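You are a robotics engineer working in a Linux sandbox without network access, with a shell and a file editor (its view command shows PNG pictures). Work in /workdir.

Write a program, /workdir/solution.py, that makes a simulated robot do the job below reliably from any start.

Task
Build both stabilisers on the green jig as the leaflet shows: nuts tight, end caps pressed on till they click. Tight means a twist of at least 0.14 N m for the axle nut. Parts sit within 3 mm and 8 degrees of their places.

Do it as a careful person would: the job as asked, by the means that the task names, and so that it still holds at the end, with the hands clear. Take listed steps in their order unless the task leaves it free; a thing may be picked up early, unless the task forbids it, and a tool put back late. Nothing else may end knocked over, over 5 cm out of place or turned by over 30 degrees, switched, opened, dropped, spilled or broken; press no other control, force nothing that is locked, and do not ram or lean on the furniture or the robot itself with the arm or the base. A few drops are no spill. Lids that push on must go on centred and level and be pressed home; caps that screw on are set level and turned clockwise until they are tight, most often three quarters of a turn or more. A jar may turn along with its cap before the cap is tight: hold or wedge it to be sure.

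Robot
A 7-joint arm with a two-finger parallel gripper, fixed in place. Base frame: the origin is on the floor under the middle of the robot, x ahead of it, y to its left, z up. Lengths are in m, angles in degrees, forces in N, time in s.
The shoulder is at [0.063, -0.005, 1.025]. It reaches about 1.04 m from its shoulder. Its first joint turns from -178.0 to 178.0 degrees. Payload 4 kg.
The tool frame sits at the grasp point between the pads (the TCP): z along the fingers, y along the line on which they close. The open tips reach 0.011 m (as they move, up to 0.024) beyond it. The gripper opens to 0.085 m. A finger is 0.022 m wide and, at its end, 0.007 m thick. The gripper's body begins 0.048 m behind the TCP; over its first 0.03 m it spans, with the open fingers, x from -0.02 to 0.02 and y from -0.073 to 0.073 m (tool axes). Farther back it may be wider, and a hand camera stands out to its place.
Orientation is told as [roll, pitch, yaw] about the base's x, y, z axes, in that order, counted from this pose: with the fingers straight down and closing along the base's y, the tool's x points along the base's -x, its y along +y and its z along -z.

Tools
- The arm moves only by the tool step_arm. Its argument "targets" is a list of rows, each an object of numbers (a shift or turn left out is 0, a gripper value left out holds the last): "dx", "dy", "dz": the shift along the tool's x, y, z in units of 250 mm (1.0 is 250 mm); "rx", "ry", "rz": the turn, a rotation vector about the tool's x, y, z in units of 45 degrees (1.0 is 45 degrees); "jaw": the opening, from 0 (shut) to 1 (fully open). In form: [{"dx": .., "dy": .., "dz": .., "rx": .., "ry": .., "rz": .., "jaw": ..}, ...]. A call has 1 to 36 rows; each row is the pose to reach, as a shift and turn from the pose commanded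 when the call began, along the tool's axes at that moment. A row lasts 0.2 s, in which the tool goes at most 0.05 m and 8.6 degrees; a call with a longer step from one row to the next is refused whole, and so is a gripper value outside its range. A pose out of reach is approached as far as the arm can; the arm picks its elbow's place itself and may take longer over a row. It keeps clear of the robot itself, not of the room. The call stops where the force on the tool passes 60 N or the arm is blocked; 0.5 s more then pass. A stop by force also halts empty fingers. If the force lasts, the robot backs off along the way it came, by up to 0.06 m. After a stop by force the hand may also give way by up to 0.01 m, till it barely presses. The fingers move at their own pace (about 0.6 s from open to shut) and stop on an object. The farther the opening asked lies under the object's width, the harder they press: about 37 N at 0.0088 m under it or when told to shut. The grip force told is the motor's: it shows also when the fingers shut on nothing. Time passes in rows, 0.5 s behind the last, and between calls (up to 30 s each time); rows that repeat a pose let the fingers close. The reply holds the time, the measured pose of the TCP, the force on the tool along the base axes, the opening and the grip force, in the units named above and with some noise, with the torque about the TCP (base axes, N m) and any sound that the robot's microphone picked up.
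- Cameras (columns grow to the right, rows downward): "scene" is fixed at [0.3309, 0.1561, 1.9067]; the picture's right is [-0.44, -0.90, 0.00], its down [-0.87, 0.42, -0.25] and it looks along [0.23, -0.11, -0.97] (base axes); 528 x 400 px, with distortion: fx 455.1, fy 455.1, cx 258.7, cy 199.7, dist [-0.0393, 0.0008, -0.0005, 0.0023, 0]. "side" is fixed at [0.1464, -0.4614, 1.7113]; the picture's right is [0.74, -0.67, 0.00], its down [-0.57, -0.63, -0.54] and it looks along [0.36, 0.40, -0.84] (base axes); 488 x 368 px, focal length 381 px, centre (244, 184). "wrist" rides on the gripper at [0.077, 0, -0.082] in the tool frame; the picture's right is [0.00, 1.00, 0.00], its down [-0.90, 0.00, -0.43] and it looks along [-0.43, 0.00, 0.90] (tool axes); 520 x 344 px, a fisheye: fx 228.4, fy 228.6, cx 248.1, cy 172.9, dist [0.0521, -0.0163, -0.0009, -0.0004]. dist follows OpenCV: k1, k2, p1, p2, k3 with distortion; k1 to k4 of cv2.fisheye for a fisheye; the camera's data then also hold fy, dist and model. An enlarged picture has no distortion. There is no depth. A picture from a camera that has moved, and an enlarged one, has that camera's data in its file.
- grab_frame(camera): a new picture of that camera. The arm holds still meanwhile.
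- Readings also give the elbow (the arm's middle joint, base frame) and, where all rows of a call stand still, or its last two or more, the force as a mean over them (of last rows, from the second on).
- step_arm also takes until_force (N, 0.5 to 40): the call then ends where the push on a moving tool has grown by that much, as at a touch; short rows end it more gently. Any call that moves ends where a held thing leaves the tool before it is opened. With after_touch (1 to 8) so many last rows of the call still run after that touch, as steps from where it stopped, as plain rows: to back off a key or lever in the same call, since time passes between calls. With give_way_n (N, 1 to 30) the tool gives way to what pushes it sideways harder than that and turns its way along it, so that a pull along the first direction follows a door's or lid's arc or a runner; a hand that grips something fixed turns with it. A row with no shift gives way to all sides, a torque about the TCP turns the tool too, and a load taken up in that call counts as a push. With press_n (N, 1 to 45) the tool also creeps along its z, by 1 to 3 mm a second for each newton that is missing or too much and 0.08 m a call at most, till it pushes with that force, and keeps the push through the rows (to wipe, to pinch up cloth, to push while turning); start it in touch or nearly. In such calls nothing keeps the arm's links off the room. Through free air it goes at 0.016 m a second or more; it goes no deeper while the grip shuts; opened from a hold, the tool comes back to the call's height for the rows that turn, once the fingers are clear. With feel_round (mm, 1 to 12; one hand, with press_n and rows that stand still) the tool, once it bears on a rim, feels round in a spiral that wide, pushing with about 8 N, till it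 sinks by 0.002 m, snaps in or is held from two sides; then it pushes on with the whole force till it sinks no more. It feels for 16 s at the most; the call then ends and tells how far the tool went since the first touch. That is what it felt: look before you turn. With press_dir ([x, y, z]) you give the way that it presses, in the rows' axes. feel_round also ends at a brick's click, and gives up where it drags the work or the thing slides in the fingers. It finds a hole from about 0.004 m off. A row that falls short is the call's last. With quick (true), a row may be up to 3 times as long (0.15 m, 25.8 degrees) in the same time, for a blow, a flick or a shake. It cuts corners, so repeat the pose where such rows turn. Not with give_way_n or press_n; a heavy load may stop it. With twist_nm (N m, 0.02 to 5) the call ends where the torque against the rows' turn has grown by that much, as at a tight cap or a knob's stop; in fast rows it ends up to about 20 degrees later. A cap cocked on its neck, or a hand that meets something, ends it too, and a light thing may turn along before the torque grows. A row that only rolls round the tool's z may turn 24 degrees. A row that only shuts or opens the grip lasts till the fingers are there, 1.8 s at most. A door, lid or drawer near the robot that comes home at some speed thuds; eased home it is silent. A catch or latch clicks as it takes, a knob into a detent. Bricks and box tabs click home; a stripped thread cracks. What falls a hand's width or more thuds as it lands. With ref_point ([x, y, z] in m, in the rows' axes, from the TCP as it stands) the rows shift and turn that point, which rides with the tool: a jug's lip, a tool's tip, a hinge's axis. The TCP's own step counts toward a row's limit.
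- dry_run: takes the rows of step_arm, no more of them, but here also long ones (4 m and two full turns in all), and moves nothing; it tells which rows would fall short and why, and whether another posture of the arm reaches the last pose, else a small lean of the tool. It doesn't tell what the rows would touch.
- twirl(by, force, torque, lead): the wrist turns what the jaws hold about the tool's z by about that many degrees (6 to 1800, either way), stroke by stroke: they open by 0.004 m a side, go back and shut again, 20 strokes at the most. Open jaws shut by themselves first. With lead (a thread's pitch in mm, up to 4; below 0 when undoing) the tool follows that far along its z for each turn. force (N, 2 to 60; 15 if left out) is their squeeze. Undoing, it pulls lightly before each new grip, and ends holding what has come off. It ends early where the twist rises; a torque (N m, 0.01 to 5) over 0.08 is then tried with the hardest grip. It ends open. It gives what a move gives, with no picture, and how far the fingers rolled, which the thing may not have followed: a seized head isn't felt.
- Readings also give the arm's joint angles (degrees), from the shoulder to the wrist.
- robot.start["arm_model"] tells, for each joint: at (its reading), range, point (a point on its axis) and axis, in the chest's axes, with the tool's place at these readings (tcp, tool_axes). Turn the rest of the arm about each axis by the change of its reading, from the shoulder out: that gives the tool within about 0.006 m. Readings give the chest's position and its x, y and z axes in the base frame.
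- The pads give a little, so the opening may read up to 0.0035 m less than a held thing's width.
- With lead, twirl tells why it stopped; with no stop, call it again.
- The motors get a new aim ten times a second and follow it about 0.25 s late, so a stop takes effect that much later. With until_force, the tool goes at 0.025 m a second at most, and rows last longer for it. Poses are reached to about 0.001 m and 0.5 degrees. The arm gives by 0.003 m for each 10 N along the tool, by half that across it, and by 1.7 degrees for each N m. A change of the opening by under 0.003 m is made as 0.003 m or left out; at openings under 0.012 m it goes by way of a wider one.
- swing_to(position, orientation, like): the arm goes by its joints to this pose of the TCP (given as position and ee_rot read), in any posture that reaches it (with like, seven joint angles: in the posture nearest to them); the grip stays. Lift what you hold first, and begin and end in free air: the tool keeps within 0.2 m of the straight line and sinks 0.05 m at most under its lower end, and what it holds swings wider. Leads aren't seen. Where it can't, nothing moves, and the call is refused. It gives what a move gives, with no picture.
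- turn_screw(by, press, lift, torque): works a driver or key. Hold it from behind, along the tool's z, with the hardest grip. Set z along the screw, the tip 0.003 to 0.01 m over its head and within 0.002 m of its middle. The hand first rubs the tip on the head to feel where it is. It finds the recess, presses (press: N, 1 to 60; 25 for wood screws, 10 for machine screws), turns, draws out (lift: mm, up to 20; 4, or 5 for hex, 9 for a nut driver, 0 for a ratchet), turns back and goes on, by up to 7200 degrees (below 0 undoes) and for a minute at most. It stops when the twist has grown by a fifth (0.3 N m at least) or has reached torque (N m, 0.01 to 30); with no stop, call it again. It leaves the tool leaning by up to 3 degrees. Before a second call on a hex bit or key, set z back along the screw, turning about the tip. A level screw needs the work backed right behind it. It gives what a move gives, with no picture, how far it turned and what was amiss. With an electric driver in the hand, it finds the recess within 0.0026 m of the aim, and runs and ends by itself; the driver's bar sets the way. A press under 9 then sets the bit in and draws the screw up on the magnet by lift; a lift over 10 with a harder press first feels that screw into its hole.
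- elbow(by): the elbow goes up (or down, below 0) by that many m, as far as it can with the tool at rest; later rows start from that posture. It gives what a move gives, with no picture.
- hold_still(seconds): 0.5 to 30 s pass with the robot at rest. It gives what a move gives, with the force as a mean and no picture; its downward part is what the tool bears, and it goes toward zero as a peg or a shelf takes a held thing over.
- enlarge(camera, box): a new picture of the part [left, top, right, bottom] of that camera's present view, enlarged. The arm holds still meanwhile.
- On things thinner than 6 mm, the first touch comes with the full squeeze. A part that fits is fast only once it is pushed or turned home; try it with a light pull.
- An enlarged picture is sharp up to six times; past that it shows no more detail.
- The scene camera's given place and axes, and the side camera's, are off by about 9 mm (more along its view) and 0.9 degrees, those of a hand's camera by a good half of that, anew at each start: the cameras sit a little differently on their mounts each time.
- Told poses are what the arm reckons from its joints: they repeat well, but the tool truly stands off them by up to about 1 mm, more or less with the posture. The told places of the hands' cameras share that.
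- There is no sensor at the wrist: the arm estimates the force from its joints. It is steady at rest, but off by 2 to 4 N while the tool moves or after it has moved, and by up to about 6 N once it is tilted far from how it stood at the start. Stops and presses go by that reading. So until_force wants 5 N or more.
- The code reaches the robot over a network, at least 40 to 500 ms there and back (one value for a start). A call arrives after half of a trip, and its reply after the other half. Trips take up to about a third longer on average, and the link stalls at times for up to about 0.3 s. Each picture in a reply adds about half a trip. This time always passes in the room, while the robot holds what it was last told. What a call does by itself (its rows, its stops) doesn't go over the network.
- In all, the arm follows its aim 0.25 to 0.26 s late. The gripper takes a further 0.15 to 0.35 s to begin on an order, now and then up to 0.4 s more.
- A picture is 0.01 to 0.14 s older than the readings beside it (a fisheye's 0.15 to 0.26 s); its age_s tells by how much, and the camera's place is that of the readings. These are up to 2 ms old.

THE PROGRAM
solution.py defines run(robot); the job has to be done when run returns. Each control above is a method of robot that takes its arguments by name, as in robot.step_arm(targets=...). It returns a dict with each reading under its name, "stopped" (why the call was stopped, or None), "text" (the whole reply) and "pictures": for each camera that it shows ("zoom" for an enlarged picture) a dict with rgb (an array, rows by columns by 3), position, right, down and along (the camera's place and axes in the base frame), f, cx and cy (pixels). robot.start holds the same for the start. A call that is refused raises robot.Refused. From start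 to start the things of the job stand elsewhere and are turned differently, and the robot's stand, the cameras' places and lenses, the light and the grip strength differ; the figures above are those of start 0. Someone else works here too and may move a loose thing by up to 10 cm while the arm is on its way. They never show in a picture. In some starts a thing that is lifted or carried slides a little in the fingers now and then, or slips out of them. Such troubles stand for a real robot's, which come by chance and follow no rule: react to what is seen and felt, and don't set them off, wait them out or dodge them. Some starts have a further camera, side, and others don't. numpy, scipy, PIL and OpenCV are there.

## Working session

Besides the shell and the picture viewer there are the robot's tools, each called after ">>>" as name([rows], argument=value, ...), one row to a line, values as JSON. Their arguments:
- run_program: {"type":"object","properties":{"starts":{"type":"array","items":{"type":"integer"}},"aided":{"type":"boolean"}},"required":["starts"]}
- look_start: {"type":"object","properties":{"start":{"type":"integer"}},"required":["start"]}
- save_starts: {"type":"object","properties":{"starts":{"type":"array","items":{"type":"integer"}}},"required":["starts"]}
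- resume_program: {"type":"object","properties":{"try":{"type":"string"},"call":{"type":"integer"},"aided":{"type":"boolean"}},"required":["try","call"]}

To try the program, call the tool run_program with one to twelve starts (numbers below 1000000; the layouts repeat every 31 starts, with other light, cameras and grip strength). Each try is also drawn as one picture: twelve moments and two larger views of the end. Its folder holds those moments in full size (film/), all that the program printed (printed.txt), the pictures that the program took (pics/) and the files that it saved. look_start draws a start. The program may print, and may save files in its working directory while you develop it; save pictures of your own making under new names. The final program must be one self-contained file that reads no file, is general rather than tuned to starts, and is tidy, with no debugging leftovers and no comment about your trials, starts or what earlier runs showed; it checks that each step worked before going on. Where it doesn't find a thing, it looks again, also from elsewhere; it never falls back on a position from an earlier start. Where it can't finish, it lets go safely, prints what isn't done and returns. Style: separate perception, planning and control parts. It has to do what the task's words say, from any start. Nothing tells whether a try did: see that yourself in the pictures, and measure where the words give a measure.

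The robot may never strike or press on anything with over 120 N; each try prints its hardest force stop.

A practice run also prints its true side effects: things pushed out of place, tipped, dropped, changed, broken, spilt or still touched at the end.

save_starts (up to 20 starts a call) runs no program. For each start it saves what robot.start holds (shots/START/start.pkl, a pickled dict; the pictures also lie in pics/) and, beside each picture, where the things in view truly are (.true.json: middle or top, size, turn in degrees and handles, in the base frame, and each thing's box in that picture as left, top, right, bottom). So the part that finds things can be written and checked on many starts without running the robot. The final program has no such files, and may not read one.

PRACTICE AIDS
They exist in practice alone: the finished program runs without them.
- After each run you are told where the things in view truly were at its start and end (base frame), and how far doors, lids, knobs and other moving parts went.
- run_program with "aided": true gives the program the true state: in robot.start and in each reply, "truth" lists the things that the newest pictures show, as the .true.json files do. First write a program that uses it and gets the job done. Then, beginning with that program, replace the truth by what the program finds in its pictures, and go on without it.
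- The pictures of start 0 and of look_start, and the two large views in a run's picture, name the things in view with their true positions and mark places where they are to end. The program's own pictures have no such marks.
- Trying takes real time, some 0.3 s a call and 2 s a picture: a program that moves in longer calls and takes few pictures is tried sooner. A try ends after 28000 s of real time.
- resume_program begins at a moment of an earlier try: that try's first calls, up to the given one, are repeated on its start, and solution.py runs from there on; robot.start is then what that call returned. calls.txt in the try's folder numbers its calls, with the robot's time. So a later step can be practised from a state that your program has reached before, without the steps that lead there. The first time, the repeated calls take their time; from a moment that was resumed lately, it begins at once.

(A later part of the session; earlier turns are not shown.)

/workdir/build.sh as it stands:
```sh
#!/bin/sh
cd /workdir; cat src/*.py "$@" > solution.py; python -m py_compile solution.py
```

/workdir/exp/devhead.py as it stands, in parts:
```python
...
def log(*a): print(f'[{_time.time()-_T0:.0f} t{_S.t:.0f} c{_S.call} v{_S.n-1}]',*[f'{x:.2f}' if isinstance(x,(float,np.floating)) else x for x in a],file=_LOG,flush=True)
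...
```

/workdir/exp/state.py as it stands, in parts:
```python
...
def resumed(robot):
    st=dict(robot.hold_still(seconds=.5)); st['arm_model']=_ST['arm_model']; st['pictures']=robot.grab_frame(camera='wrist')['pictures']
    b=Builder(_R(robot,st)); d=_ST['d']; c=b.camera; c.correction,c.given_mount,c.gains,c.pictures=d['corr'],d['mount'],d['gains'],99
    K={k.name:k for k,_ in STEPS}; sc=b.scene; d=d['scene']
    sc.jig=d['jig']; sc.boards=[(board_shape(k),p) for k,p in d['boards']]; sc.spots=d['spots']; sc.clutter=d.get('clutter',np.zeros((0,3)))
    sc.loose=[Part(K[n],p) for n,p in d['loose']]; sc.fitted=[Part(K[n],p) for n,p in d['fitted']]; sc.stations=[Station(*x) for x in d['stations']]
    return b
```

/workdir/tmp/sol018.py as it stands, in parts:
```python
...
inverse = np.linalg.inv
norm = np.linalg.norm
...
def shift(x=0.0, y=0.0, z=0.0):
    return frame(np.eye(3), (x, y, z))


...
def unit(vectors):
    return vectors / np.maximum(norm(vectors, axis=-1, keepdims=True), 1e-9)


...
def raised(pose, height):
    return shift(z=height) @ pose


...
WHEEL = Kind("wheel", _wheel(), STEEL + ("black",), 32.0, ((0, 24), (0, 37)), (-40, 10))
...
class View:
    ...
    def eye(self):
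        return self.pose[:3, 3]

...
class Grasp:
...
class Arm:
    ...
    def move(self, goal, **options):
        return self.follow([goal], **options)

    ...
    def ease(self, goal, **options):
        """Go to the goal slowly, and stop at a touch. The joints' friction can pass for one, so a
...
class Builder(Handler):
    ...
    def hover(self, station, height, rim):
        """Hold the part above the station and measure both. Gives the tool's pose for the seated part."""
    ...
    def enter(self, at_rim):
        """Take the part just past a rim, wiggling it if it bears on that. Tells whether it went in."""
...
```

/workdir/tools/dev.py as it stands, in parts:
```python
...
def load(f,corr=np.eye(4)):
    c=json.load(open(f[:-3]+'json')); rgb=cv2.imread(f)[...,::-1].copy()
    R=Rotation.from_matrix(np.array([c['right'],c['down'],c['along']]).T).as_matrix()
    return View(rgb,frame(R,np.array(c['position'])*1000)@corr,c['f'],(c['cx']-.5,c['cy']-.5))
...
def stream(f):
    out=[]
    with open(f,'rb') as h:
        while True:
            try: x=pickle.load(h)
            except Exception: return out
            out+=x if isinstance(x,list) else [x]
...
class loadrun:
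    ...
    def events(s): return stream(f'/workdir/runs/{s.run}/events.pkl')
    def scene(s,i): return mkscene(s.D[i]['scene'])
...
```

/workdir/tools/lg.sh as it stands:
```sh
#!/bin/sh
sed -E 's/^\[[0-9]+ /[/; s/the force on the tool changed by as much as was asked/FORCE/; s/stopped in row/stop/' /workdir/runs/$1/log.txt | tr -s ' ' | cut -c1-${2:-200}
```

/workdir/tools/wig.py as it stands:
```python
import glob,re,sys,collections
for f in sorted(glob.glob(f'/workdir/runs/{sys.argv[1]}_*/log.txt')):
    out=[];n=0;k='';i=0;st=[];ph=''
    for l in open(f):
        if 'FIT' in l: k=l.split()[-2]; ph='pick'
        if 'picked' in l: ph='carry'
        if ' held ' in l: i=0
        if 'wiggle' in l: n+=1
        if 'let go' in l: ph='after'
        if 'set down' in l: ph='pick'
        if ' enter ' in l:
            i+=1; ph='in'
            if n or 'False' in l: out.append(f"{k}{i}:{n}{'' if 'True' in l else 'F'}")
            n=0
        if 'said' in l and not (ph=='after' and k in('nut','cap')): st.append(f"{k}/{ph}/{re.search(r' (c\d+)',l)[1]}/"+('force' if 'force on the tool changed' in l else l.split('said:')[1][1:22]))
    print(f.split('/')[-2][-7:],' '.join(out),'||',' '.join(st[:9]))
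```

```bash
cd /workdir && python tools/wig.py 018; tools/lg.sh 018_start50 170 | awk '/FIT wheel left/,/FIT washer left/' | head -90
```

```text
start33  || spacer/pick/c302/out of reach, approac bracket/carry/c335/stopped in row 4: the nut/in/c464/force nut/in/c465/force nut/in/c507/force nut/in/c508/force
start34 wheel2:4F || spacer/in/c316/force nut/in/c443/force nut/in/c444/force nut/in/c486/force nut/in/c487/force
start35 bolt1:1 || nut/in/c427/force nut/in/c428/force nut/carry/c463/stopped in row 9: the nut/in/c507/force nut/in/c508/force
start39 wheel2:4 || wheel/pick/c194/stopped in row 4: the spacer/in/c323/force nut/in/c450/force nut/in/c451/force nut/in/c493/force nut/in/c494/force
start40  || washer/in/c247/force bracket/carry/c338/stopped in row 4: the nut/in/c467/force nut/in/c468/force nut/in/c510/force nut/in/c511/force
start42 wheel2:4F wheel2:1 || bolt/carry/c80/force bush/in/c153/force bush/in/c154/force spacer/in/c322/force nut/in/c474/force nut/in/c475/force nut/in/c517/force nut/in/c518/force
start43 bolt1:1 spacer1:1 || washer/in/c236/force spacer/in/c313/force spacer/in/c314/force nut/in/c443/force nut/in/c444/force nut/in/c486/force nut/in/c487/force
start44 wheel2:4 || bush/in/c165/force nut/in/c448/force nut/in/c449/force nut/in/c491/force nut/in/c492/force cap/in/c551/force
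start47  || nut/in/c429/force nut/in/c430/force nut/in/c472/force nut/in/c473/force cap/carry/c508/stopped in row 4: the
start48 bolt1:1 || bush/in/c124/force bush/in/c125/force bracket/pick/c318/stopped in row 4: the nut/in/c445/force nut/in/c446/force nut/in/c488/force nut/in/c489/force
start50 wheel2:4F wheel2:4F wheel2:4 || wheel/pick/c228/stopped in row 4: the washer/in/c304/force nut/in/c480/force nut/in/c481/force nut/in/c523/force nut/in/c524/force
start77 bolt1:1 wheel2:2 || //c2/the forearm leant on  bush/in/c203/force wheel/carry/c289/stopped in row 4: the wheel/in/c320/force nut/in/c561/force nut/in/c562/force nut/in/c622/force nut/in/c623/force cap/carry/c659/stopped in row 4: the
[t272 c155 v41] FIT wheel left
[t281 c161 v43] pinpoint wheel 0.78@-489,-60 z -9.69 [-0.2 0.4 0.9]
[t293 c166 v43] picked lean -24.90 [-18.8 0. 46.8] op 32.00 29.70 [89. 67.1 -7. 37.3 4.5 51.1 5.1]
[t298 c169 v44] held wheel 0.75 [-0.8 -0.3 0. 0.1 -0.3 0.1]
[t308 c173 v44] enter True [ 0.2 -0. -3.6] [ 1.5 -2.7 0.2]
[t319 c177 v44] wiggle (0.8, 1.7) 0 dz -0.10 [-0.5 -1.7 8.9]
[t325 c178 v44] wiggle (1.7, 2.4) 0 dz -0.10 [ 0.3 -2.4 8.5]
[t331 c179 v44] wiggle (2.4, 3.0) 0 dz 0.00 [ 1.3 -2.3 7.9]
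[t337 c180 v44] wiggle (3.0, 3.5) 0 dz -0.10 [ 0.3 -1.9 8.9]
[t337 c180 v44] enter False [1.6 0.7 0.6] [ 0.3 -1.9 8.9]
[t346 c184 v45] held wheel 0.69 [ 0.2 -0. -0.1 0.1 0.3 0.1]
[t356 c188 v45] enter True [-0. 0.1 -4. ] [-0.2 -0.5 1.4]
[t367 c192 v45] wiggle (0.8, 1.7) 0 dz 0.00 [-0.2 -0.8 6.6]
[t372 c193 v45] wiggle (1.7, 2.4) 0 dz -0.30 [-0.6 -0.2 7. ]
[t378 c194 v45] wiggle (2.4, 3.0) 0 dz 0.00 [ 0.1 -1.5 6.5]
[t384 c195 v45] wiggle (3.0, 3.5) 0 dz -0.20 [1.2 1.9 6.7]
[t384 c195 v45] enter False [0.6 0.8 0. ] [1.2 1.9 6.7]
[t390 c199 v46] held wheel 0.70 [-0.4 0.2 -0.5 -0.3 -1.1 -0.2]
[t400 c203 v46] enter True [ 0.2 0.3 -4.1] [-1.1 -1.7 0.1]
[t411 c207 v46] wiggle (0.8, 1.7) 0 dz -0.10 [ 0.3 -1.1 8.4]
[t417 c208 v46] wiggle (1.7, 2.4) 0 dz 0.00 [ 1.1 -0.8 8.4]
[t423 c209 v46] wiggle (2.4, 3.0) 0 dz 0.00 [ 0.1 -0.6 8.6]
[t428 c210 v46] wiggle (3.0, 3.5) 0 dz -5.10 [-1.5 -3.4 -0.8]
[t428 c210 v46] enter True [-0.1 -0.3 -4.7] [-1.5 -3.4 -0.8]
[t430 c211 v46] let go at [-72.4 -47.2 11.4] tilt 0.14 [ 1. -1.1 0.2]
[t437 c216 v47] tip 0.59 [ 0.2 -0.1]
[t437 c216 v47] onbolt wheel 0.79 [ 0.7 0.7 0.7 -0.4 0.1 0.1]
[t437 c216 v47] FIT wheel right
[t447 c222 v49] pinpoint wheel 0.76@437,-108 z -10.10 [-0.6 0. -0.3]
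[t461 c228 v49] said: stop 4: the held thing left the tool; the commanded pose is now the measured one [ 0.1 -0.8 1. ] op 0.00
[t461 c228 v49] MISHAP the wheel slipped out of the fingers
[t461 c228 v49] FIT wheel right
[t464 c232 v51] found 2 views 2 wheel 0.85@438,-106 nut 0.68@370,-227
[t480 c238 v53] pinpoint wheel 0.78@437,-106 z -10.15 [-0.5 0.1 0.1]
[t493 c244 v53] picked lean 0.00 [ 0.6 -0. 48. ] op 31.70 29.30 [16.5 52. 7.8 65.4 -6.7 63. 7.1]
[t499 c247 v54] held wheel 0.73 [-0.2 -0.3 0.3 0.1 -0.3 0. ]
[t508 c251 v54] enter True [-0.1 0.3 -4.5] [-0.3 -0.6 -1.6]
[t513 c254 v54] enter True [-0.1 -0.5 -4.5] [ 0.4 -1.6 0.1]
[t515 c255 v54] let go at [ 71.8 -48.5 9.4] tilt 0.43 [ 0. -2.2 0.9]
[t521 c260 v55] tip 0.52 [0.6 0.4]
[t521 c260 v55] onbolt wheel 0.82 [-0.3 -0.3 -0.3 -0.3 0.2 0.1]
[t521 c260 v55] FIT washer left
```

```bash
cd /workdir && head -8 runs/018_start77/log.txt; head -6 runs/018_start77/calls.txt; grep -l "leant" runs/*/log.txt; grep -h "unwind" runs/018_*/log.txt runs/017_*/log.txt | cut -c1-150
```

```text
[5 t6 c2 v-1]    said: the forearm leant on something, up to 6 N [-1.1 -0.8 -0.3] op 85.30
[5 t6 c2 v-1] unwind [95.5  9.1 -0.4 89.2 -0.1 81.7 84.1] [95.7 14.  -0.1 94.3 -0.5 46.7  0.9]
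[48 t40 c28 v9] cal 8 [-0.9  4.6 10.   0.4  0.3  0.1] 0.15
[567 t64 c56 v23] found 14 views 18 bracket 0.82@-191,-118 bracket 0.78@196,-114 wheel 0.76@432,-110 wheel 0.74/t8@-522,-96 washer 0.96@289,-67 washer 0.96@-285,-74 washer 0.96@-286,-123 washer 0.95@292,-117 spacer 0.77@-188,-242 cap 0.75@531,-145 bush 0.69@344,-114 bolt 0.68@251,-257 cap 0.65@-428,-167 nut 0.60@-23,-233 bush 0.58@-338,-123 spacer 0.55/t91@359,-211 nut 0.43/t90@267,-206 bolt 0.34/t59@-414,8
[567 t64 c56 v23] FIT bolt left
[594 t102 c62 v25]   head 1.00
[595 t102 c62 v25]   head 1.00
[595 t102 c62 v25]   head 1.00
1 1.2 s step_arm
2 6.2 s swing_to
3 10.8 s step_arm
4 11.8 s hold_still
5 11.9 s enlarge
6 15.1 s step_arm
runs/018_start77/log.txt
[6 t9 c2 v-1] unwind [-19.6  23.  -62.5  84.5  20.4  84.7 137.1] [20.9 14.  -2.4 94.2  1.2 46.8 -0.8]
[4 t7 c2 v-1] unwind [82.8 20.  -0.7 83.6  0.2 76.5 96.4] [83.2 13.9 -0.1 94.6 -0.2 46.3  0.4]
[6 t9 c2 v-1] unwind [ 46.1  14.6  -2.8  82.6   0.7  82.8 131.1] [49.2 14.   1.4 94.2 -1.  46.9  1.2]
[5 t8 c2 v-1] unwind [ 49.5  15.   -0.9  83.6   0.2  81.5 129.6] [50.6 14.   0.2 94.3  0.2 46.8  0. ]
[5 t8 c2 v-1] unwind [ 75.5  19.4  -0.5  86.7   0.2  73.8 104. ] [75.7 13.8 -0.2 94.5  0.  46.5  0.4]
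[6 t9 c2 v-1] unwind [ 30.2  28.2 -10.2  80.1   5.   72.2 139.2] [37.4 13.9  1.2 94.4 -1.  46.6  1. ]
[6 t9 c2 v-1] unwind [ 31.7  25.9  -9.1  79.2   4.1  75.2 139. ] [37.  14.1 -0.6 94.2  0.4 46.7 -0.2]
[5 t7 c2 v-1] unwind [88.3 19.1  6.2 79.7 -2.1 81.2 97.9] [84.3 13.9  0.4 94.4 -0.3 46.7  0.7]
[6 t9 c2 v-1] unwind [-31.1  24.8 -69.5  81.8  23.2  89.1 143.1] [11.6 14.2 -2.8 94.1  1.1 46.9 -0.5]
[6 t10 c2 v-1] unwind [  12.8   29.2   42.4   81.6  -19.8   76.7 -149.5] [-11.5  14.    2.3  94.3  -1.   46.8   1.1]
[5 t8 c2 v-1] unwind [ 68.1  17.2   2.9  77.2  -0.9  85.7 114.7] [66.2 13.9 -0.1 94.3  0.2 46.7 -0.2]
[5 t6 c2 v-1] unwind [95.5  9.1 -0.4 89.2 -0.1 81.7 84.1] [95.7 14.  -0.1 94.3 -0.5 46.7  0.9]
[6 t8 c2 v-1] unwind [ 62.8  16.9   0.   85.5   0.   77.6 117.2] [63.3 14.   0.5 94.3  0.2 46.7 -0.2]
[6 t8 c2 v-1] unwind [ 68.7  17.    0.1  80.2  -0.1  82.9 111.3] [68.5 13.9 -0.3 94.6  0.2 46.3  0.2]
[7 t9 c2 v-1] unwind [-19.6  23.  -62.5  84.5  20.4  84.7 137.1] [21.6 14.  -1.2 94.2  0.4 46.9 -0.2]
[6 t8 c2 v-1] unwind [ 60.2  16.4  -4.9  80.8   1.4  82.7 114.8] [63.2 14.  -0.8 94.2  0.6 46.8 -0.4]
[7 t8 c2 v-1] unwind [ 67.1  14.9  -0.6  97.6   0.2  67.4 112.4] [67.1 14.  -0.8 94.4  0.6 46.6 -0.4]
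[7 t9 c2 v-1] unwind [ 42.6  16.2  -3.2  91.7   0.9  72.2 134.1] [46.1 13.9  1.3 94.5 -0.3 46.5  0.4]
[63 t46 c27 v8] unwind [ 21.5  57.6 -15.5  59.6 -12.8  66.7 100.7] [41.1 14.   1.2 94.4 -0.3 46.6  0.2]
[8 t10 c2 v-1] unwind [-26.6  35.7 -56.1  79.6  29.4  79.9 150.5] [ 3.  14.1 -2.2 94.1  0.8 46.8 -0.5]
[6 t7 c2 v-1] unwind [80.6 17.  -1.8 83.7  0.5 79.3 97.6] [81.3 14.  -0.8 94.5  0.4 46.5 -0.3]
[6 t8 c2 v-1] unwind [ 51.8  16.7  -1.8  90.2   0.5  73.  126.6] [53.1 13.9  0.1 94.5 -0.2 46.5  0.5]
[69 t54 c27 v8] unwind [ 17.5  52.9 -18.3  74.2 -12.3  58.1 103.4] [41.2 13.9  1.8 94.4 -1.  46.6  0.8]
[8 t9 c2 v-1] unwind [-42.5  37.9 -91.1  83.9  38.1  95.4 135.4] [ 5.6 14.  -0.5 94.3 -0.2 46.7  0.5]
[6 t8 c2 v-1] unwind [ 68.1  17.2   2.9  77.2  -0.9  85.7 114.7] [66.2 13.9 -0.1 94.3  0.2 46.7 -0.2]
[8 t10 c2 v-1] unwind [-35.3  23.2 -63.5  86.7  20.8  83.  151.2] [ 5.6 14.2 -2.8 94.   0.7 47.  -0.3]
```

>>> look_start(start=77)

```text
t: 0.0
position: [0.0198, 0.3754, 1.0851]
ee_rot: [0.0, 0.1, -0.1]
wrist_force: [0.0, 0.0, 0.0]
moment: [0.0, 0.0, 0.0]
grip_width: 0.0853
finger_force: 0.1
joint angles: [95.5, 9.1, -0.4, 89.2, -0.1, 81.7, 84.1]
elbow: [0.059, 0.067, 1.44]
chest position: [0.0003, -0.0, 1.025]
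chest axes: [[1.0, 0.0, 0.0], [0.0, 1.0, 0.0], [0.0, 0.0, 1.0]]
pictures: runs/019_start77/pics/000_scene.png, runs/019_start77/pics/000_wrist.png, runs/019_start77/pics/000_side.png
```

```bash
cd /workdir && ls runs/018_start77/film runs/018_start77/pics | head -30
```

```text
runs/018_start77/film:
00_0s.png
01_36s.png
02_102s.png
03_166s.png
04_241s.png
05_337s.png
06_532s.png
07_737s.png
08_1021s.png
09_1217s.png
10_1454s.png
11_1654s.png

runs/018_start77/pics:
000_scene.json
000_scene.png
000_side.json
000_side.png
000_wrist.json
000_wrist.png
007_zoom.json
007_zoom.png
010_zoom.json
010_zoom.png
014_zoom.json
014_zoom.png
018_zoom.json
018_zoom.png
019_zoom.json
```

```bash
cd /workdir && python - <<'E'
import cv2,numpy as np
fs=['runs/018_start77/film/00_0s.png','runs/018_start77/film/01_36s.png','runs/018_start77/pics/000_scene.png','runs/018_start77/pics/000_side.png','runs/018_start77/pics/000_wrist.png']
ims=[cv2.imread(f) for f in fs]
print([i.shape for i in ims])
h=max(i.shape[0] for i in ims);w=max(i.shape[1] for i in ims)
M=np.zeros((2*h,3*w,3),np.uint8)
for k,i in enumerate(ims): M[k//3*h:k//3*h+i.shape[0],k%3*w:k%3*w+i.shape[1]]=i
cv2.imwrite('tmp/a.png',M)
E
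```

```text
[(400, 640, 3), (400, 640, 3), (400, 528, 3), (368, 488, 3), (344, 520, 3)]
```

View /workdir/tmp/a.png

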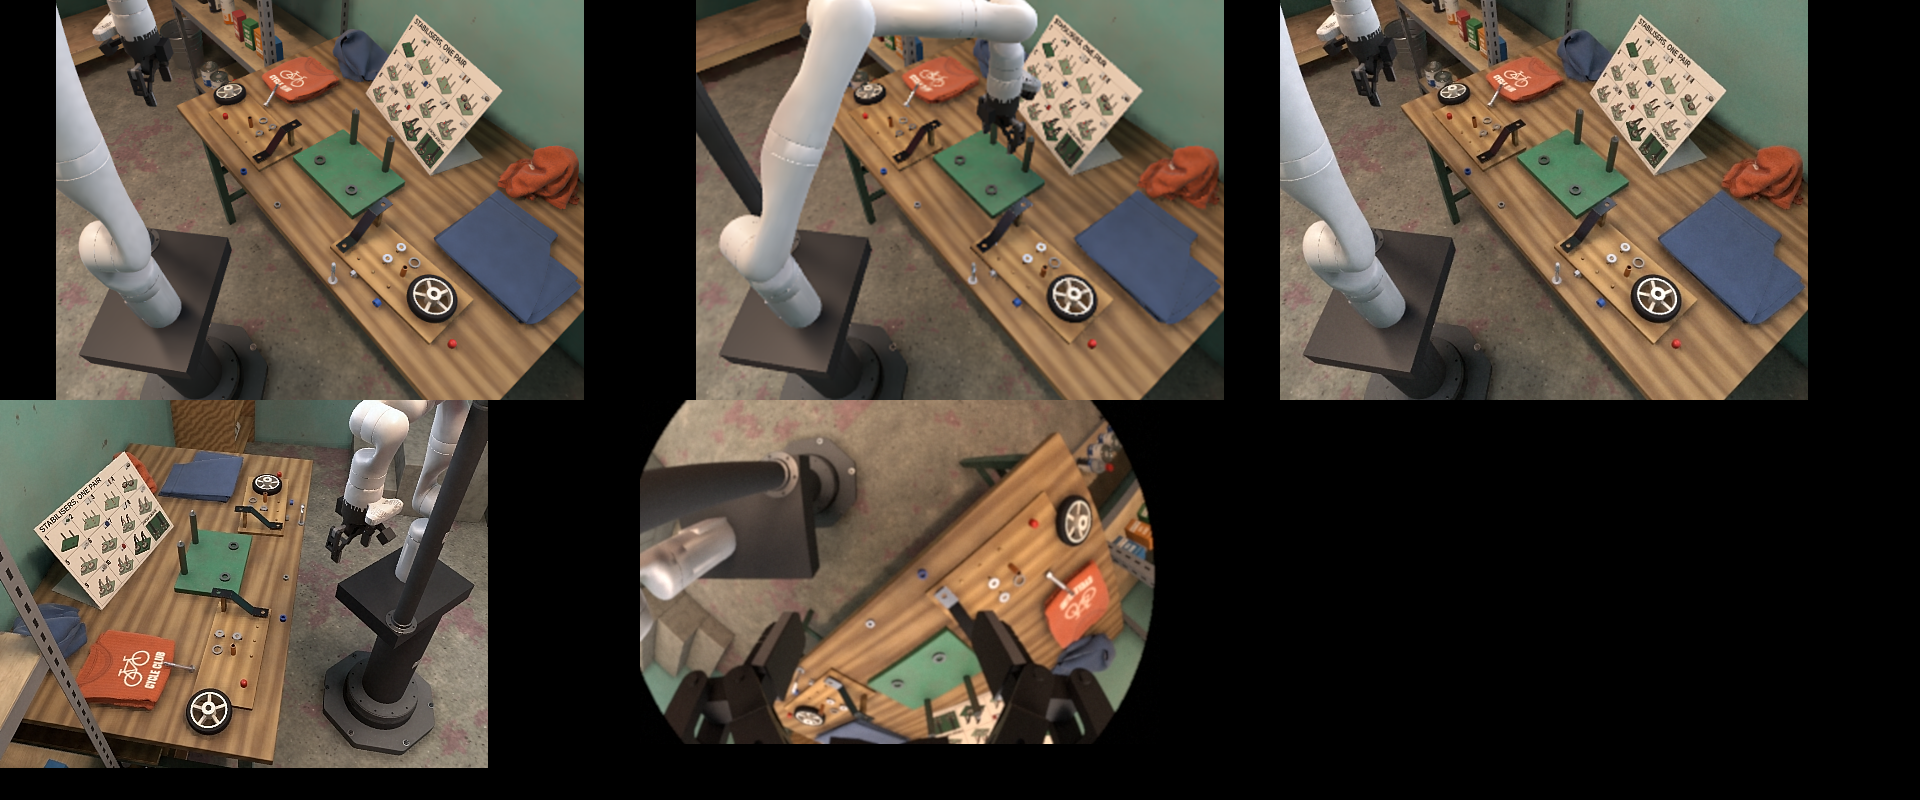

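```bash
cd /workdir && cat runs/018_start77/pics/000_side.json runs/018_start77/pics/000_scene.json runs/018_start77/pics/000_wrist.json; echo; python - <<'E'
import json,glob,numpy as np,cv2
for s in range(20):
    o=[]
    for c in('scene','side'):
        try: d=json.load(open(f'shots/{s}/pics/000_{c}.json')); o.append(np.round(d['position'],2))
        except Exception as e: o.append(None)
    import pickle
    st=pickle.load(open(f'shots/{s}/start.pkl','rb'))
    print(s,*o,st['position'],st['joint angles'][0],st['chest position'][2])
ims=[]
for s in range(20):
    im=cv2.imread(f'shots/{s}/pics/000_scene.png'); im=cv2.resize(im,(380,288)); cv2.putText(im,str(s),(5,20),0,.7,(0,255,255),2); ims.append(im)
cv2.imwrite('tmp/a.png',np.vstack([np.hstack(ims[i:i+5]) for i in range(0,20,5)]))
E
```

```text
{"position": [-0.4782, 1.0349, 1.8316], "right": [-0.5788, -0.8154, 0.0], "down": [-0.605, 0.4294, -0.6705], "along": [0.5468, -0.3881, -0.7419], "f": 468.3, "cx": 244.0, "cy": 184.0, "age_s": 0.102}{"position": [0.474, -0.3143, 1.6367], "right": [0.9902, 0.1393, 0.0], "down": [0.1101, -0.7823, -0.6132], "along": [-0.0854, 0.6072, -0.79], "f": 403.3, "cx": 258.7, "cy": 199.7, "fy": 403.3, "dist": [-0.0393, 0.0008, -0.0005, 0.0023, 0], "model": "radial", "age_s": 0.125}{"position": [-0.0574, 0.376, 1.1663], "right": [0.0015, 1.0, -0.0013], "down": [0.9034, -0.0007, 0.4289], "along": [0.4289, -0.0018, -0.9034], "f": 228.4, "cx": 248.1, "cy": 172.9, "fy": 228.6, "dist": [0.0521, -0.0163, -0.0009, -0.0004], "model": "fisheye", "age_s": 0.185}
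0 [0.33 0.16 1.91] [ 0.15 -0.46  1.71] [0.3587, 0.2645, 1.0263] 32.9 1.0246
1 [ 0.41 -0.41  1.62] [-0.77  0.57  1.86] [0.1079, 0.447, 1.0231] 83.8 1.025
2 [ 0.43 -0.53  1.46] [-0.62  0.61  1.46] [0.3369, 0.2586, 1.046] 36.9 1.0248
3 [ 0.71 -0.61  1.14] [ 1.11 -0.62  1.66] [0.275, 0.3971, 1.0059] 61.5 1.0249
4 [0.32 0.13 1.85] [-0.24  0.73  1.62] [0.455, 0.2973, 1.0413] 30.4 1.0247
5 [-0.57  0.83  1.86] [ 0.72 -0.32  2.01] [-0.0566, 0.4563, 1.0094] 93.6 1.0248
6 [0.06 0.74 1.57] [ 0.23 -0.62  1.57] [0.4157, 0.0632, 1.0804] -46.8 1.0248
7 [0.12 0.3  1.87] [-0.4   0.63  1.43] [0.472, 0.145, 0.9972] -12.0 1.0248
8 [-0.11 -0.65  1.34] [0.09 0.81 1.59] [0.3663, 0.2828, 1.0757] 36.4 1.0248
9 [0.46 0.43 1.92] [-0.69  0.66  1.66] [0.4073, 0.108, 0.9934] -21.6 1.0248
10 [0.59 0.46 1.93] [-0.22  0.34  1.67] [0.4575, 0.0447, 1.0452] -37.1 1.0246
11 [-0.06  0.27  1.9 ] [ 0.57 -0.72  1.66] [0.4753, 0.2634, 1.0282] 22.3 1.0247
12 [-0.68  0.47  1.11] [ 0.38 -0.24  1.79] [0.1253, 0.4421, 1.0006] 78.2 1.0249
13 [ 0.44 -0.51  1.33] [ 0.4  -0.46  1.98] [0.3155, 0.3118, 1.0891] 45.8 1.0249
14 [ 0.56 -0.28  1.51] [-0.4   0.65  1.51] [0.2717, 0.3711, 1.0372] 59.3 1.025
15 [ 0.36 -0.35  1.61] [1.07 0.12 1.61] [0.2066, 0.4111, 0.9884] 69.0 1.0248
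16 [ 0.57 -0.59  1.1 ] [-0.51  0.52  1.5 ] [0.2636, 0.3768, 1.0474] 61.4 1.0249
17 [-0.11 -0.7   1.16] [-0.05  0.84  1.95] [0.5358, 0.0895, 1.023] -21.8 1.0247
18 [ 0.   -0.89  1.78] [0.18 0.95 1.5 ] [0.2135, 0.4117, 1.0816] 71.3 1.0247
19 [ 0.69 -0.42  1.17] [-0.5   0.52  1.48] [0.4407, 0.1319, 1.0609] -24.1 1.0247
```

View /workdir/tmp/a.png

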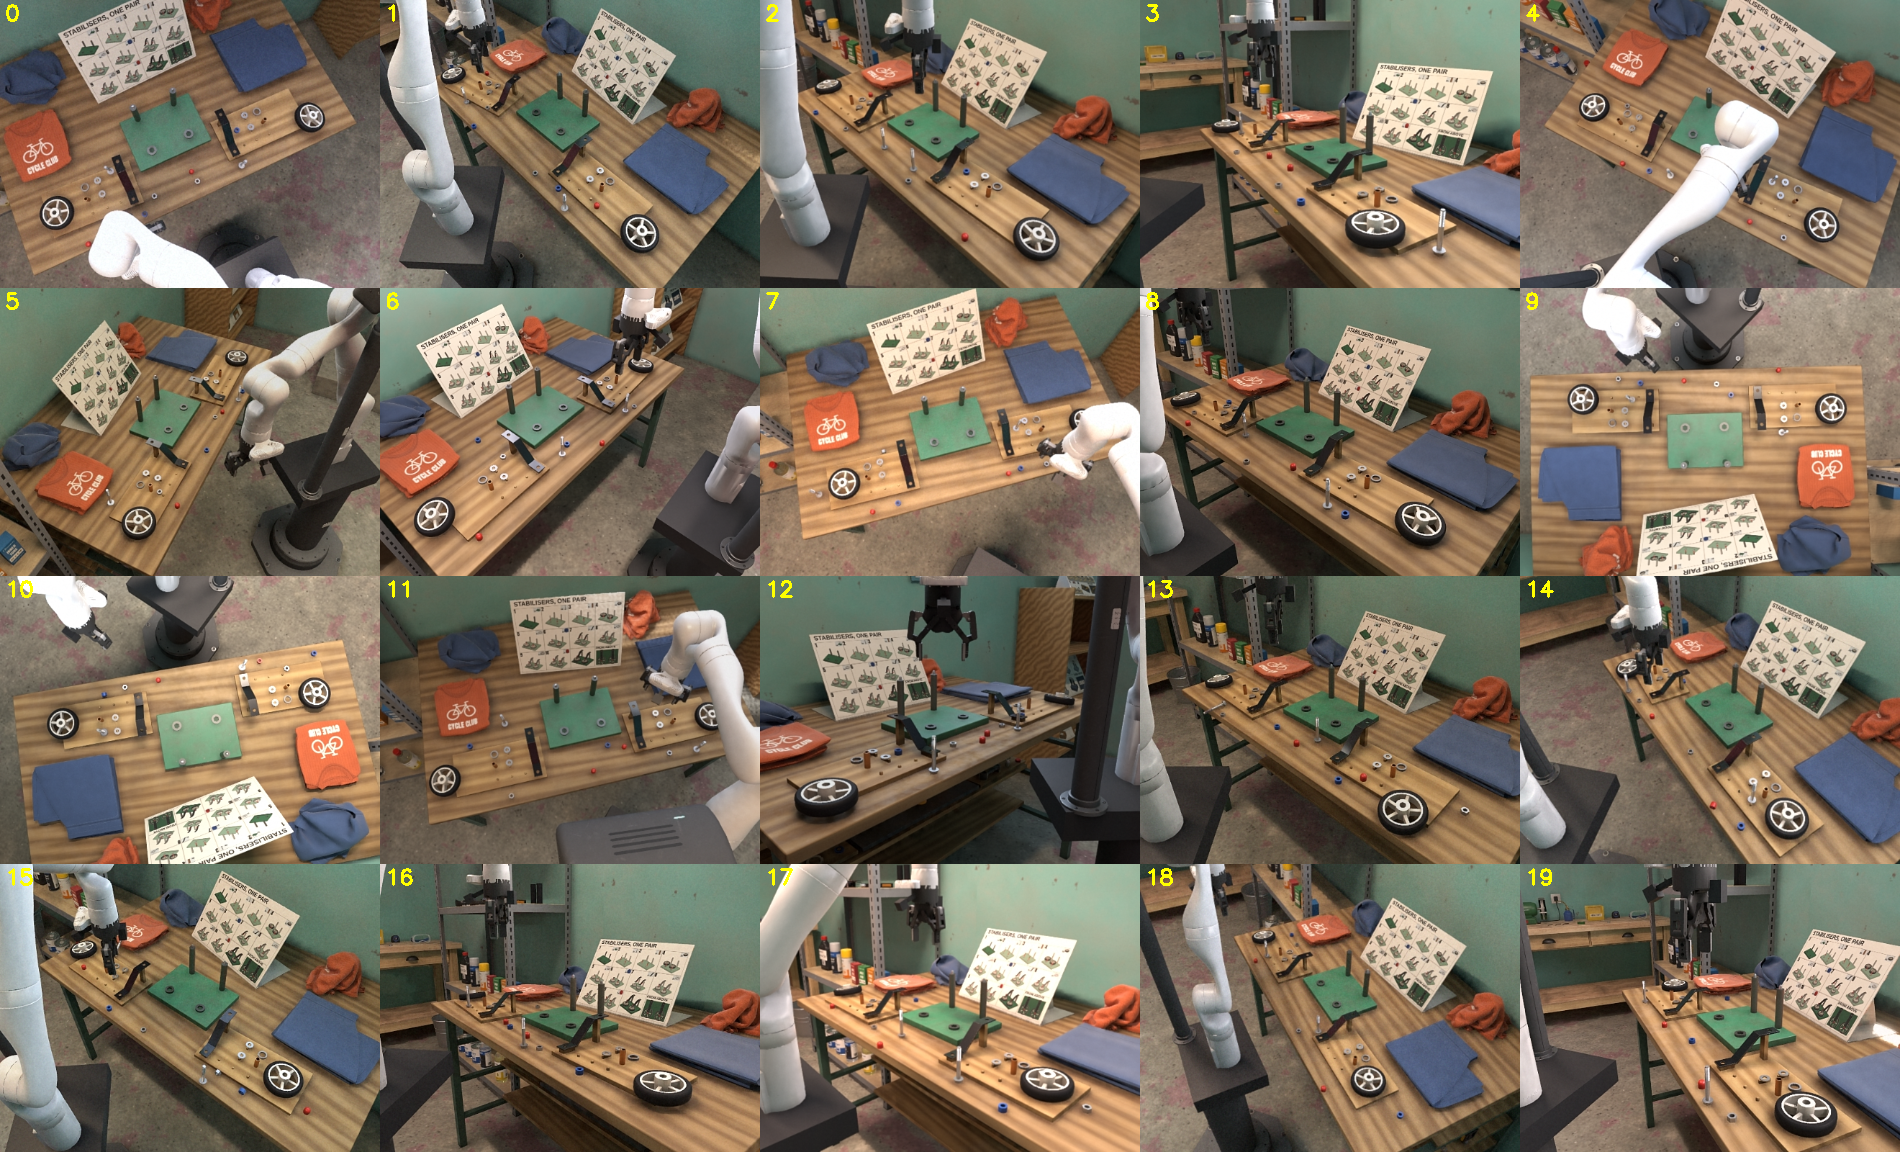

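```bash
cd /workdir && cat > tmp/mast.py <<'E'
exec(open('/workdir/tools/dev.py').read())
def ray(f,px):
    c=json.load(open(f)); R=np.array([c['right'],c['down'],c['along']]).T
    K=np.array([[c['f'],0,c['cx']],[0,c.get('fy',c['f']),c['cy']],[0,0,1]]); p=np.array([[px]],float)
    if c.get('model')=='fisheye': u=cv2.fisheye.undistortPoints(p,K,np.array(c['dist']))[0,0]
    else: u=cv2.undistortPoints(p,K,np.array(c.get('dist',[0]*5),float))[0,0]
    return np.array(c['position'])*1000,unit(R@np.r_[u,1])
def tri(rs):
    A=sum(np.eye(3)-np.outer(d,d) for o,d in rs); b=sum((np.eye(3)-np.outer(d,d))@o for o,d in rs); x=np.linalg.solve(A,b)
    return x,[norm(np.cross(x-o,d)) for o,d in rs]
P='runs/018_start77/pics/000_'
print(tri([ray(P+'side.json',(402,228)),ray(P+'wrist.json',(140,70))]))
k=528/380
rs=[ray('shots/5/pics/000_scene.json',(310*k,(495-288)*k)),ray('shots/9/pics/000_scene.json',((1751-1520)*k,(301-288)*k)),ray('shots/12/pics/000_scene.json',((1084-760)*k,(803-576)*k)),ray('shots/18/pics/000_scene.json',((1187-1140)*k,(1040-864)*k)),ray('shots/19/pics/000_scene.json',((1548-1520)*k,(1055-864)*k))]
print(tri(rs))
st=pickle.load(open('shots/0/start.pkl','rb')); print(st['arm_model'])
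for r in sorted(glob.glob('runs/01[78]_*')):
    D=stream(r+'/views.pkl'); J=np.array([d['joints'] for d in D]); i=J[:,0].argmax(); print(r,J[i],D[i]['tag'],J[:,0].min())
E
python tmp/mast.py
```

```text
(array([-69.27, 160.09, 708.51]), [np.float64(5.493690957801606), np.float64(5.493690957801531)])
(array([-62.53, 170.13, 717.77]), [np.float64(27.208334961703297), np.float64(14.589169135593348), np.float64(23.568876547315398), np.float64(10.355069938582432), np.float64(18.075912804926503)])
{'at': [32.89, 14.33, -10.86, 93.98, 2.83, 72.0, 135.72], 'range': [[-175.0, 175.0], [-126.0, 126.0], [-175.0, 175.0], [2.0, 145.0], [-175.0, 175.0], [-117.0, 117.0], [-175.0, 175.0]], 'point': [[0.06, 0.0, -0.1284], [0.0629, -0.0045, 0.0], [0.1101, 0.0184, 0.2038], [0.1495, 0.0513, 0.408], [0.287, 0.1943, 0.3437], [0.3589, 0.2648, 0.3109], [0.3588, 0.2648, 0.1435]], 'axis': [[0.0, 0.0, 1.0], [-0.543, 0.8397, 0.0], [-0.2079, -0.1344, -0.9689], [-0.6865, 0.7256, 0.0466], [-0.6807, -0.6639, 0.3097], [-0.6983, 0.7158, -0.0003], [0.0002, 0.0007, 1.0]], 'slides': [False, False, False, False, False, False, False], 'tcp': [0.3587, 0.2647, 0.0014], 'tool_axes': [[-1.0, -0.0002, 0.0002], [-0.0002, 1.0, -0.0007], [-0.0002, -0.0007, -1.0]]}
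runs/017_start31 [ 55.6  50.3 -16.4  39.   32.4  76.2 -52.8] photograph -53.2
runs/017_start32 [112.9  49.6  -3.2  39.7  23.3  76.6 -57.4] photograph -0.2
runs/017_start33 [ 143.4   76.8   49.6   68.    14.4   59.3 -110.1] measure_hold -9.6
runs/017_start36 [113.5  49.7  14.4  44.4  15.5  62.4 -50.9] photograph 4.8
runs/017_start37 [ 67.   58.1  26.7  25.7  -3.3  75.5 -41.6] photograph -39.4
runs/017_start38 [105.4  47.8   5.5  44.9  17.3  65.7 -46.7] photograph -38.9
runs/017_start41 [ 118.3   71.8   18.5   56.8   37.7   79.2 -125.5] measure_hold -35.0
runs/017_start45 [109.1  58.4  18.3  24.3   4.4  75.6 -42.9] photograph 6.6
runs/017_start46 [103.8  49.5  -1.   39.3  18.6  73.3 -47. ] photograph -15.2
runs/017_start49 [ 67.4  49.8  -9.8  37.9  28.7  79.4 -59.9] photograph -47.9
runs/017_start50 [111.7  51.6   7.   38.5  17.5  69.8 -51.3] photograph 3.1
runs/017_start75 [101.4  50.8 -10.6  38.5  27.3  74.4 -50.3] photograph -11.2
runs/018_start33 [110.   47.5  12.5  76.3 -10.9  57.6 -49.2] examine -10.3
runs/018_start34 [107.2  49.1  11.   40.5   8.2  71.8 -42.6] photograph 0.0
runs/018_start35 [ 119.    78.1   39.6   52.4   28.7   56.8 -107. ] measure_hold -2.5
runs/018_start39 [ 68.3  55.8   5.1  25.9  15.2  82.3 -50.6] photograph -47.7
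runs/018_start40 [105.3  50.9   3.2  32.6  14.5  85.9 -58.1] photograph -8.7
runs/018_start42 [110.3  49.5  -9.3  42.1  32.8  72.7 -60.8] photograph -11.9
runs/018_start43 [101.6  53.9 -14.5  28.5  26.7  85.  -48.1] photograph -10.3
runs/018_start44 [107.4  40.4  -9.7 104.   67.   46.6  53.8] examine 0.0
runs/018_start47 [ 121.7   77.5   23.3   46.1   41.3   71.4 -114.2] measure_hold -5.2
runs/018_start48 [ 58.2  53.6 -13.7  26.3  26.1  87.2 -48.3] photograph -53.1
runs/018_start50 [111.3  51.7   6.1  37.7  17.6  70.5 -51. ] photograph 2.9
runs/018_start77 [ 132.7   75.7   49.9   69.    18.1   44.4 -103.6] measure_hold -7.9
```

```bash
cd /workdir && python - <<'E'
import json,glob,numpy as np,cv2
ims=[]
for s in range(20):
    im=cv2.imread(f'shots/{s}/pics/000_side.png'); im=cv2.resize(im,(380,288)); cv2.putText(im,str(s),(5,20),0,.7,(0,255,255),2); ims.append(im)
cv2.imwrite('tmp/a.png',np.vstack([np.hstack(ims[i:i+5]) for i in range(0,20,5)]))
E
```

```text
(no output)
```

View /workdir/tmp/a.png

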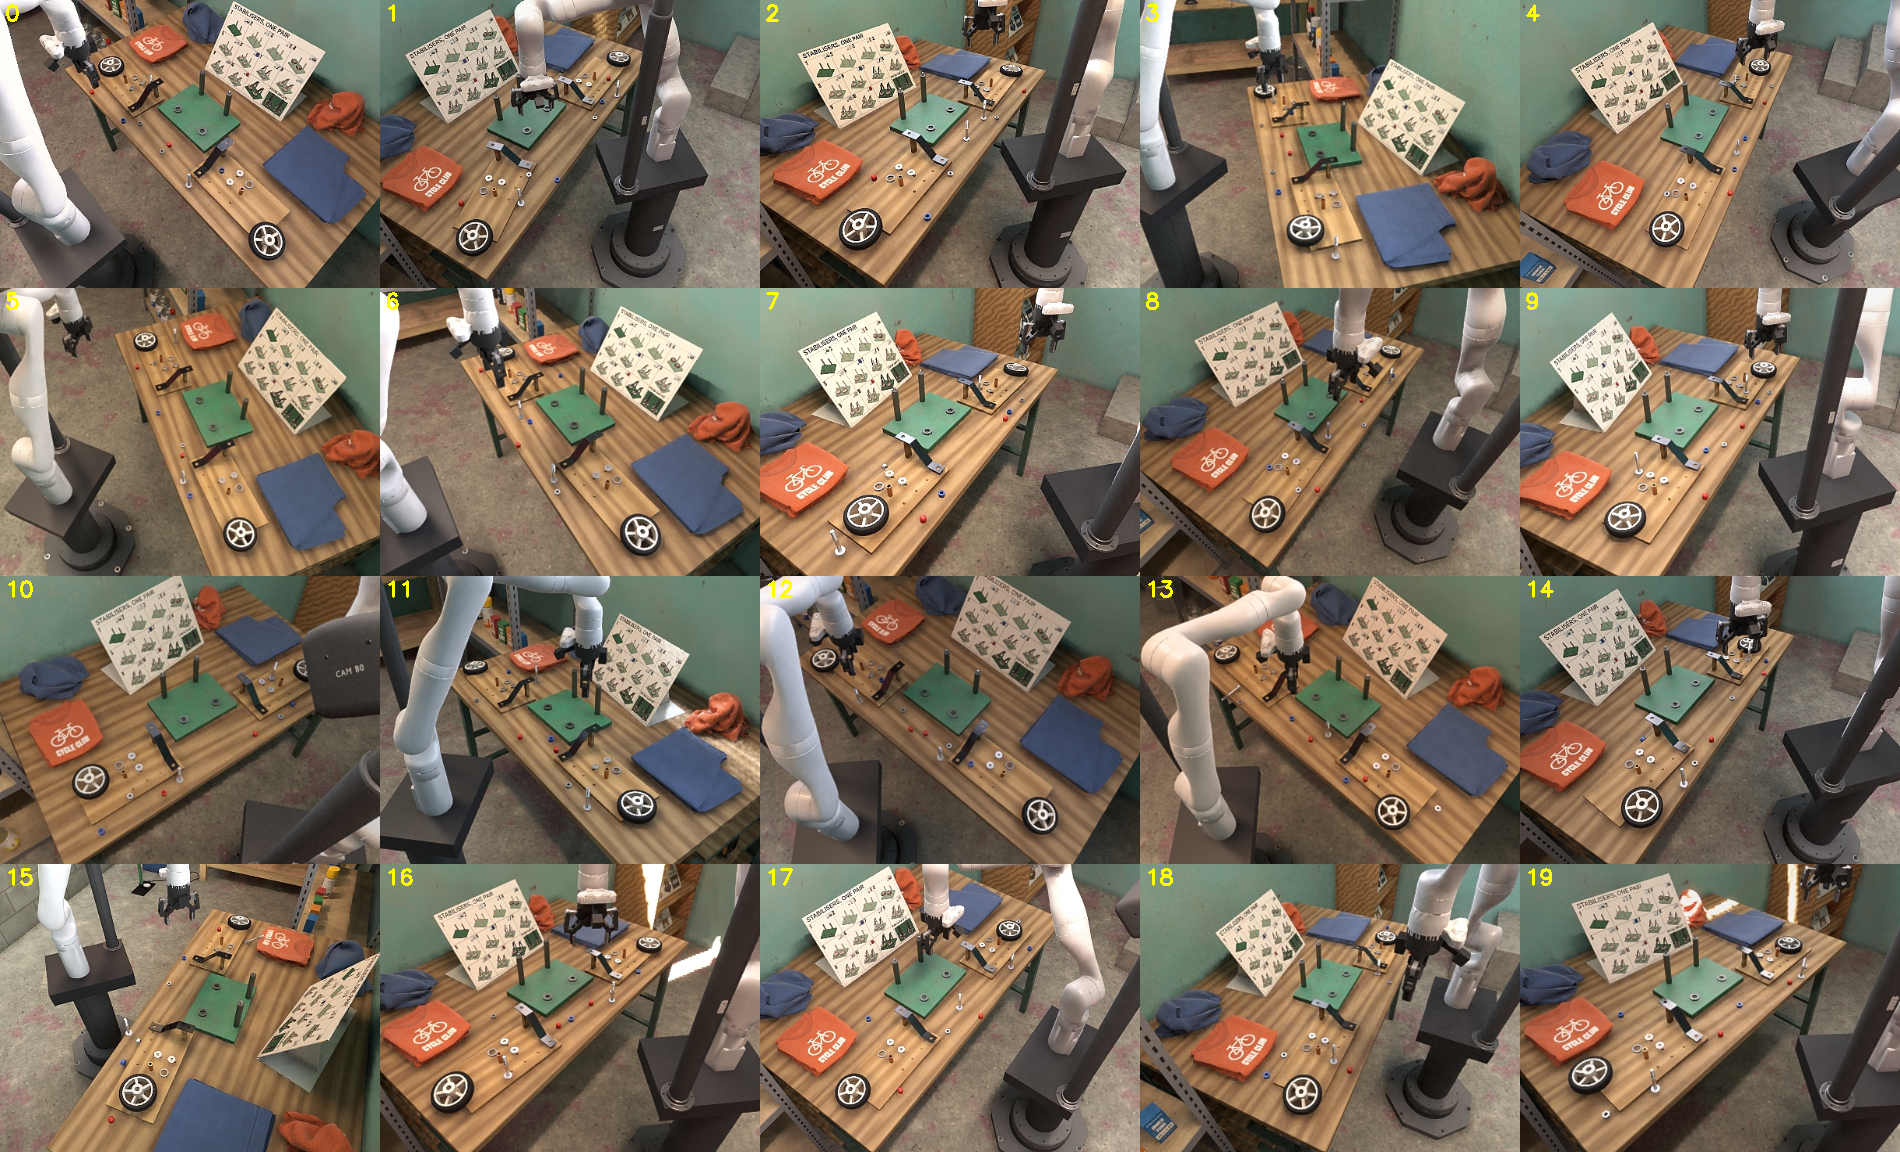

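```bash
cd /workdir && cat tools/mkstate.py tools/ed.py
```

```text
exec(open('/workdir/tools/dev.py').read())
import base64
# mkstate.py RUN CALL -> exp/state.py : resumed(robot) gives a Builder in the state of the last picture up to that call
r,c=sys.argv[1],int(sys.argv[2]); d=[d for d in loadrun(r).D if d['call']<=c][-1]; s=int(r.split('start')[1].split('_')[0])
st=pickle.load(open(f'/workdir/shots/{s%31}/start.pkl','rb'))
blob=base64.b64encode(pickle.dumps(dict(d={k:d[k] for k in('scene','corr','mount','gains')},arm_model=st['arm_model'])))
open('/workdir/exp/state.py','w').write(f'''
import base64 as _b64
_ST=_pk.loads(_b64.b64decode({blob!r}))
class _R:
    def __init__(s,r,st): s.r,s.start=r,st
    def __getattr__(s,n): return getattr(s.r,n)
def resumed(robot):
    st=dict(robot.hold_still(seconds=.5)); st['arm_model']=_ST['arm_model']; st['pictures']=robot.grab_frame(camera='wrist')['pictures']
    b=Builder(_R(robot,st)); d=_ST['d']; c=b.camera; c.correction,c.given_mount,c.gains,c.pictures=d['corr'],d['mount'],d['gains'],99
    K={{k.name:k for k,_ in STEPS}}; sc=b.scene; d=d['scene']
    sc.jig=d['jig']; sc.boards=[(board_shape(k),p) for k,p in d['boards']]; sc.spots=d['spots']; sc.clutter=d.get('clutter',np.zeros((0,3)))
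    sc.loose=[Part(K[n],p) for n,p in d['loose']]; sc.fitted=[Part(K[n],p) for n,p in d['fitted']]; sc.stations=[Station(*x) for x in d['stations']]
    return b
''')
print(d['call'],d['tag'],[n for n,_ in d['scene']['loose']],len(d['scene']['fitted']))
def sub(f,a,b):
    f='/workdir/'+f; s=open(f).read(); assert s.count(a)==1,(f,a,s.count(a)); open(f,'w').write(s.replace(a,b))
def between(f,a,b,new):
    f='/workdir/'+f; s=open(f).read(); i=s.index(a); j=s.index(b,i) if b else len(s); open(f,'w').write(s[:i]+new+s[j:])
```

```bash
cd /workdir && python tools/mkstate.py 018_start50 169 && python - <<'E'
exec(open('/workdir/tools/dev.py').read())
R=loadrun('018_start50'); e=[e for e in R.events() if e['what']=='held' and e['views']==[44]][0]
P=inverse(R.D[44]['tool'])@e['guess']
open('/workdir/exp/e6.py','w').write(f'''
def run(robot):
    b=resumed(robot); arm=b.arm; st=b.scene.stations[0]
    b.held=Grasp(WHEEL,None,np.array({P.tolist()}),32,48,29)
    tool=b.hover(st,9.1,89)
    arm.move(raised(tool,100),step=10)
    b.enter(raised(tool,89-9.1))
    rim=raised(tool,38)
    arm.ease(raised(rim,2))
    for y in np.arange(-1.5,1.6,.5):
      for x in np.arange(-1.5,1.6,.5):
        s=shift(x,y)@rim
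        arm.move(raised(arm.aim,s[2,3]+3-arm.aim[2,3]),step=4,touching=True)
        arm.move(raised(s,1.2),step=2,touching=True)
        a=(arm.pose@b.held.part-rim@b.held.part)[:3,3]
        arm.move(raised(s,-3.5),step=1.6,rest=1,touching=True)
        log('peck',x,y,a,(arm.pose@b.held.part-rim@b.held.part)[:3,3],arm.force)
    arm.move(raised(tool,110),step=10)
''')
E
./build.sh exp/devhead.py exp/state.py exp/e6.py
```

```text
169 measure_hold ['bracket', 'bracket', 'wheel', 'washer', 'washer', 'washer', 'washer', 'nut', 'spacer', 'cap', 'spacer', 'cap', 'nut'] 4
```

>>> resume_program(try="018_start50", call=166)

```text
start 50: the program ran to its end; ended at 493 s after 158 calls; force stops 0; side effects: st wheel0 is still touched; picture: runs/020_start50/film.png
truly, at the start (base frame, m): stabiliser jig middle [0.421, 0.52, 0.818], turned -45.0 degrees; axle bolt middle [-0.011, 0.648, 0.784], turned 18.0 degrees; brass bush middle [0.091, 0.68, 0.771], turned -45.0 degrees; stabiliser wheel middle [0.031, 0.823, 0.77], turned -138.0 degrees; wide washer middle [0.163, 0.679, 0.762], turned -45.0 degrees; wide washer middle [0.127, 0.643, 0.762], turned -45.0 degrees; spacer middle [0.282, 0.785, 0.746], turned 125.0 degrees; cranked bracket middle [0.201, 0.583, 0.796], turned -45.0 degrees; axle bolt middle [0.458, 0.13, 0.784], turned -111.0 degrees; brass bush middle [0.593, 0.196, 0.771], turned -45.0 degrees; stabiliser wheel middle [0.655, 0.134, 0.77], turned -45.0 degrees; wide washer middle [0.591, 0.268, 0.762], turned -45.0 degrees; wide washer middle [0.556, 0.233, 0.762], turned -45.0 degrees; spacer middle [0.309, 0.384, 0.746], turned -5.0 degrees; cranked bracket middle [0.494, 0.306, 0.796], turned -45.0 degrees; axle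 nut middle [-0.08, 0.765, 0.745], turned -21.0 degrees
truly, at the end (base frame, m): stabiliser jig middle [0.421, 0.52, 0.818], turned -45.0 degrees; axle bolt middle [0.337, 0.538, 0.807], turned 15.0 degrees; brass bush middle [0.337, 0.538, 0.79], turned -72.0 degrees; stabiliser wheel middle [0.338, 0.541, 0.898], turned -125.0 degrees; wide washer middle [0.163, 0.679, 0.762], turned -45.0 degrees; wide washer middle [0.127, 0.643, 0.762], turned -45.0 degrees; spacer middle [0.282, 0.785, 0.746], turned 125.0 degrees; cranked bracket middle [0.201, 0.583, 0.796], turned -45.0 degrees; axle bolt middle [0.439, 0.436, 0.807], turned -45.0 degrees; brass bush middle [0.439, 0.436, 0.79], turned 27.0 degrees; stabiliser wheel middle [0.655, 0.134, 0.77], turned -45.0 degrees; wide washer middle [0.591, 0.268, 0.762], turned -45.0 degrees; wide washer middle [0.556, 0.233, 0.762], turned -45.0 degrees; spacer middle [0.309, 0.384, 0.746], turned -5.0 degrees; cranked bracket middle [0.494, 0.306, 0.796], turned -45.0 degrees; axle nut middle [-0.08, 0.765, 0.745], turned -21.0 degrees
```

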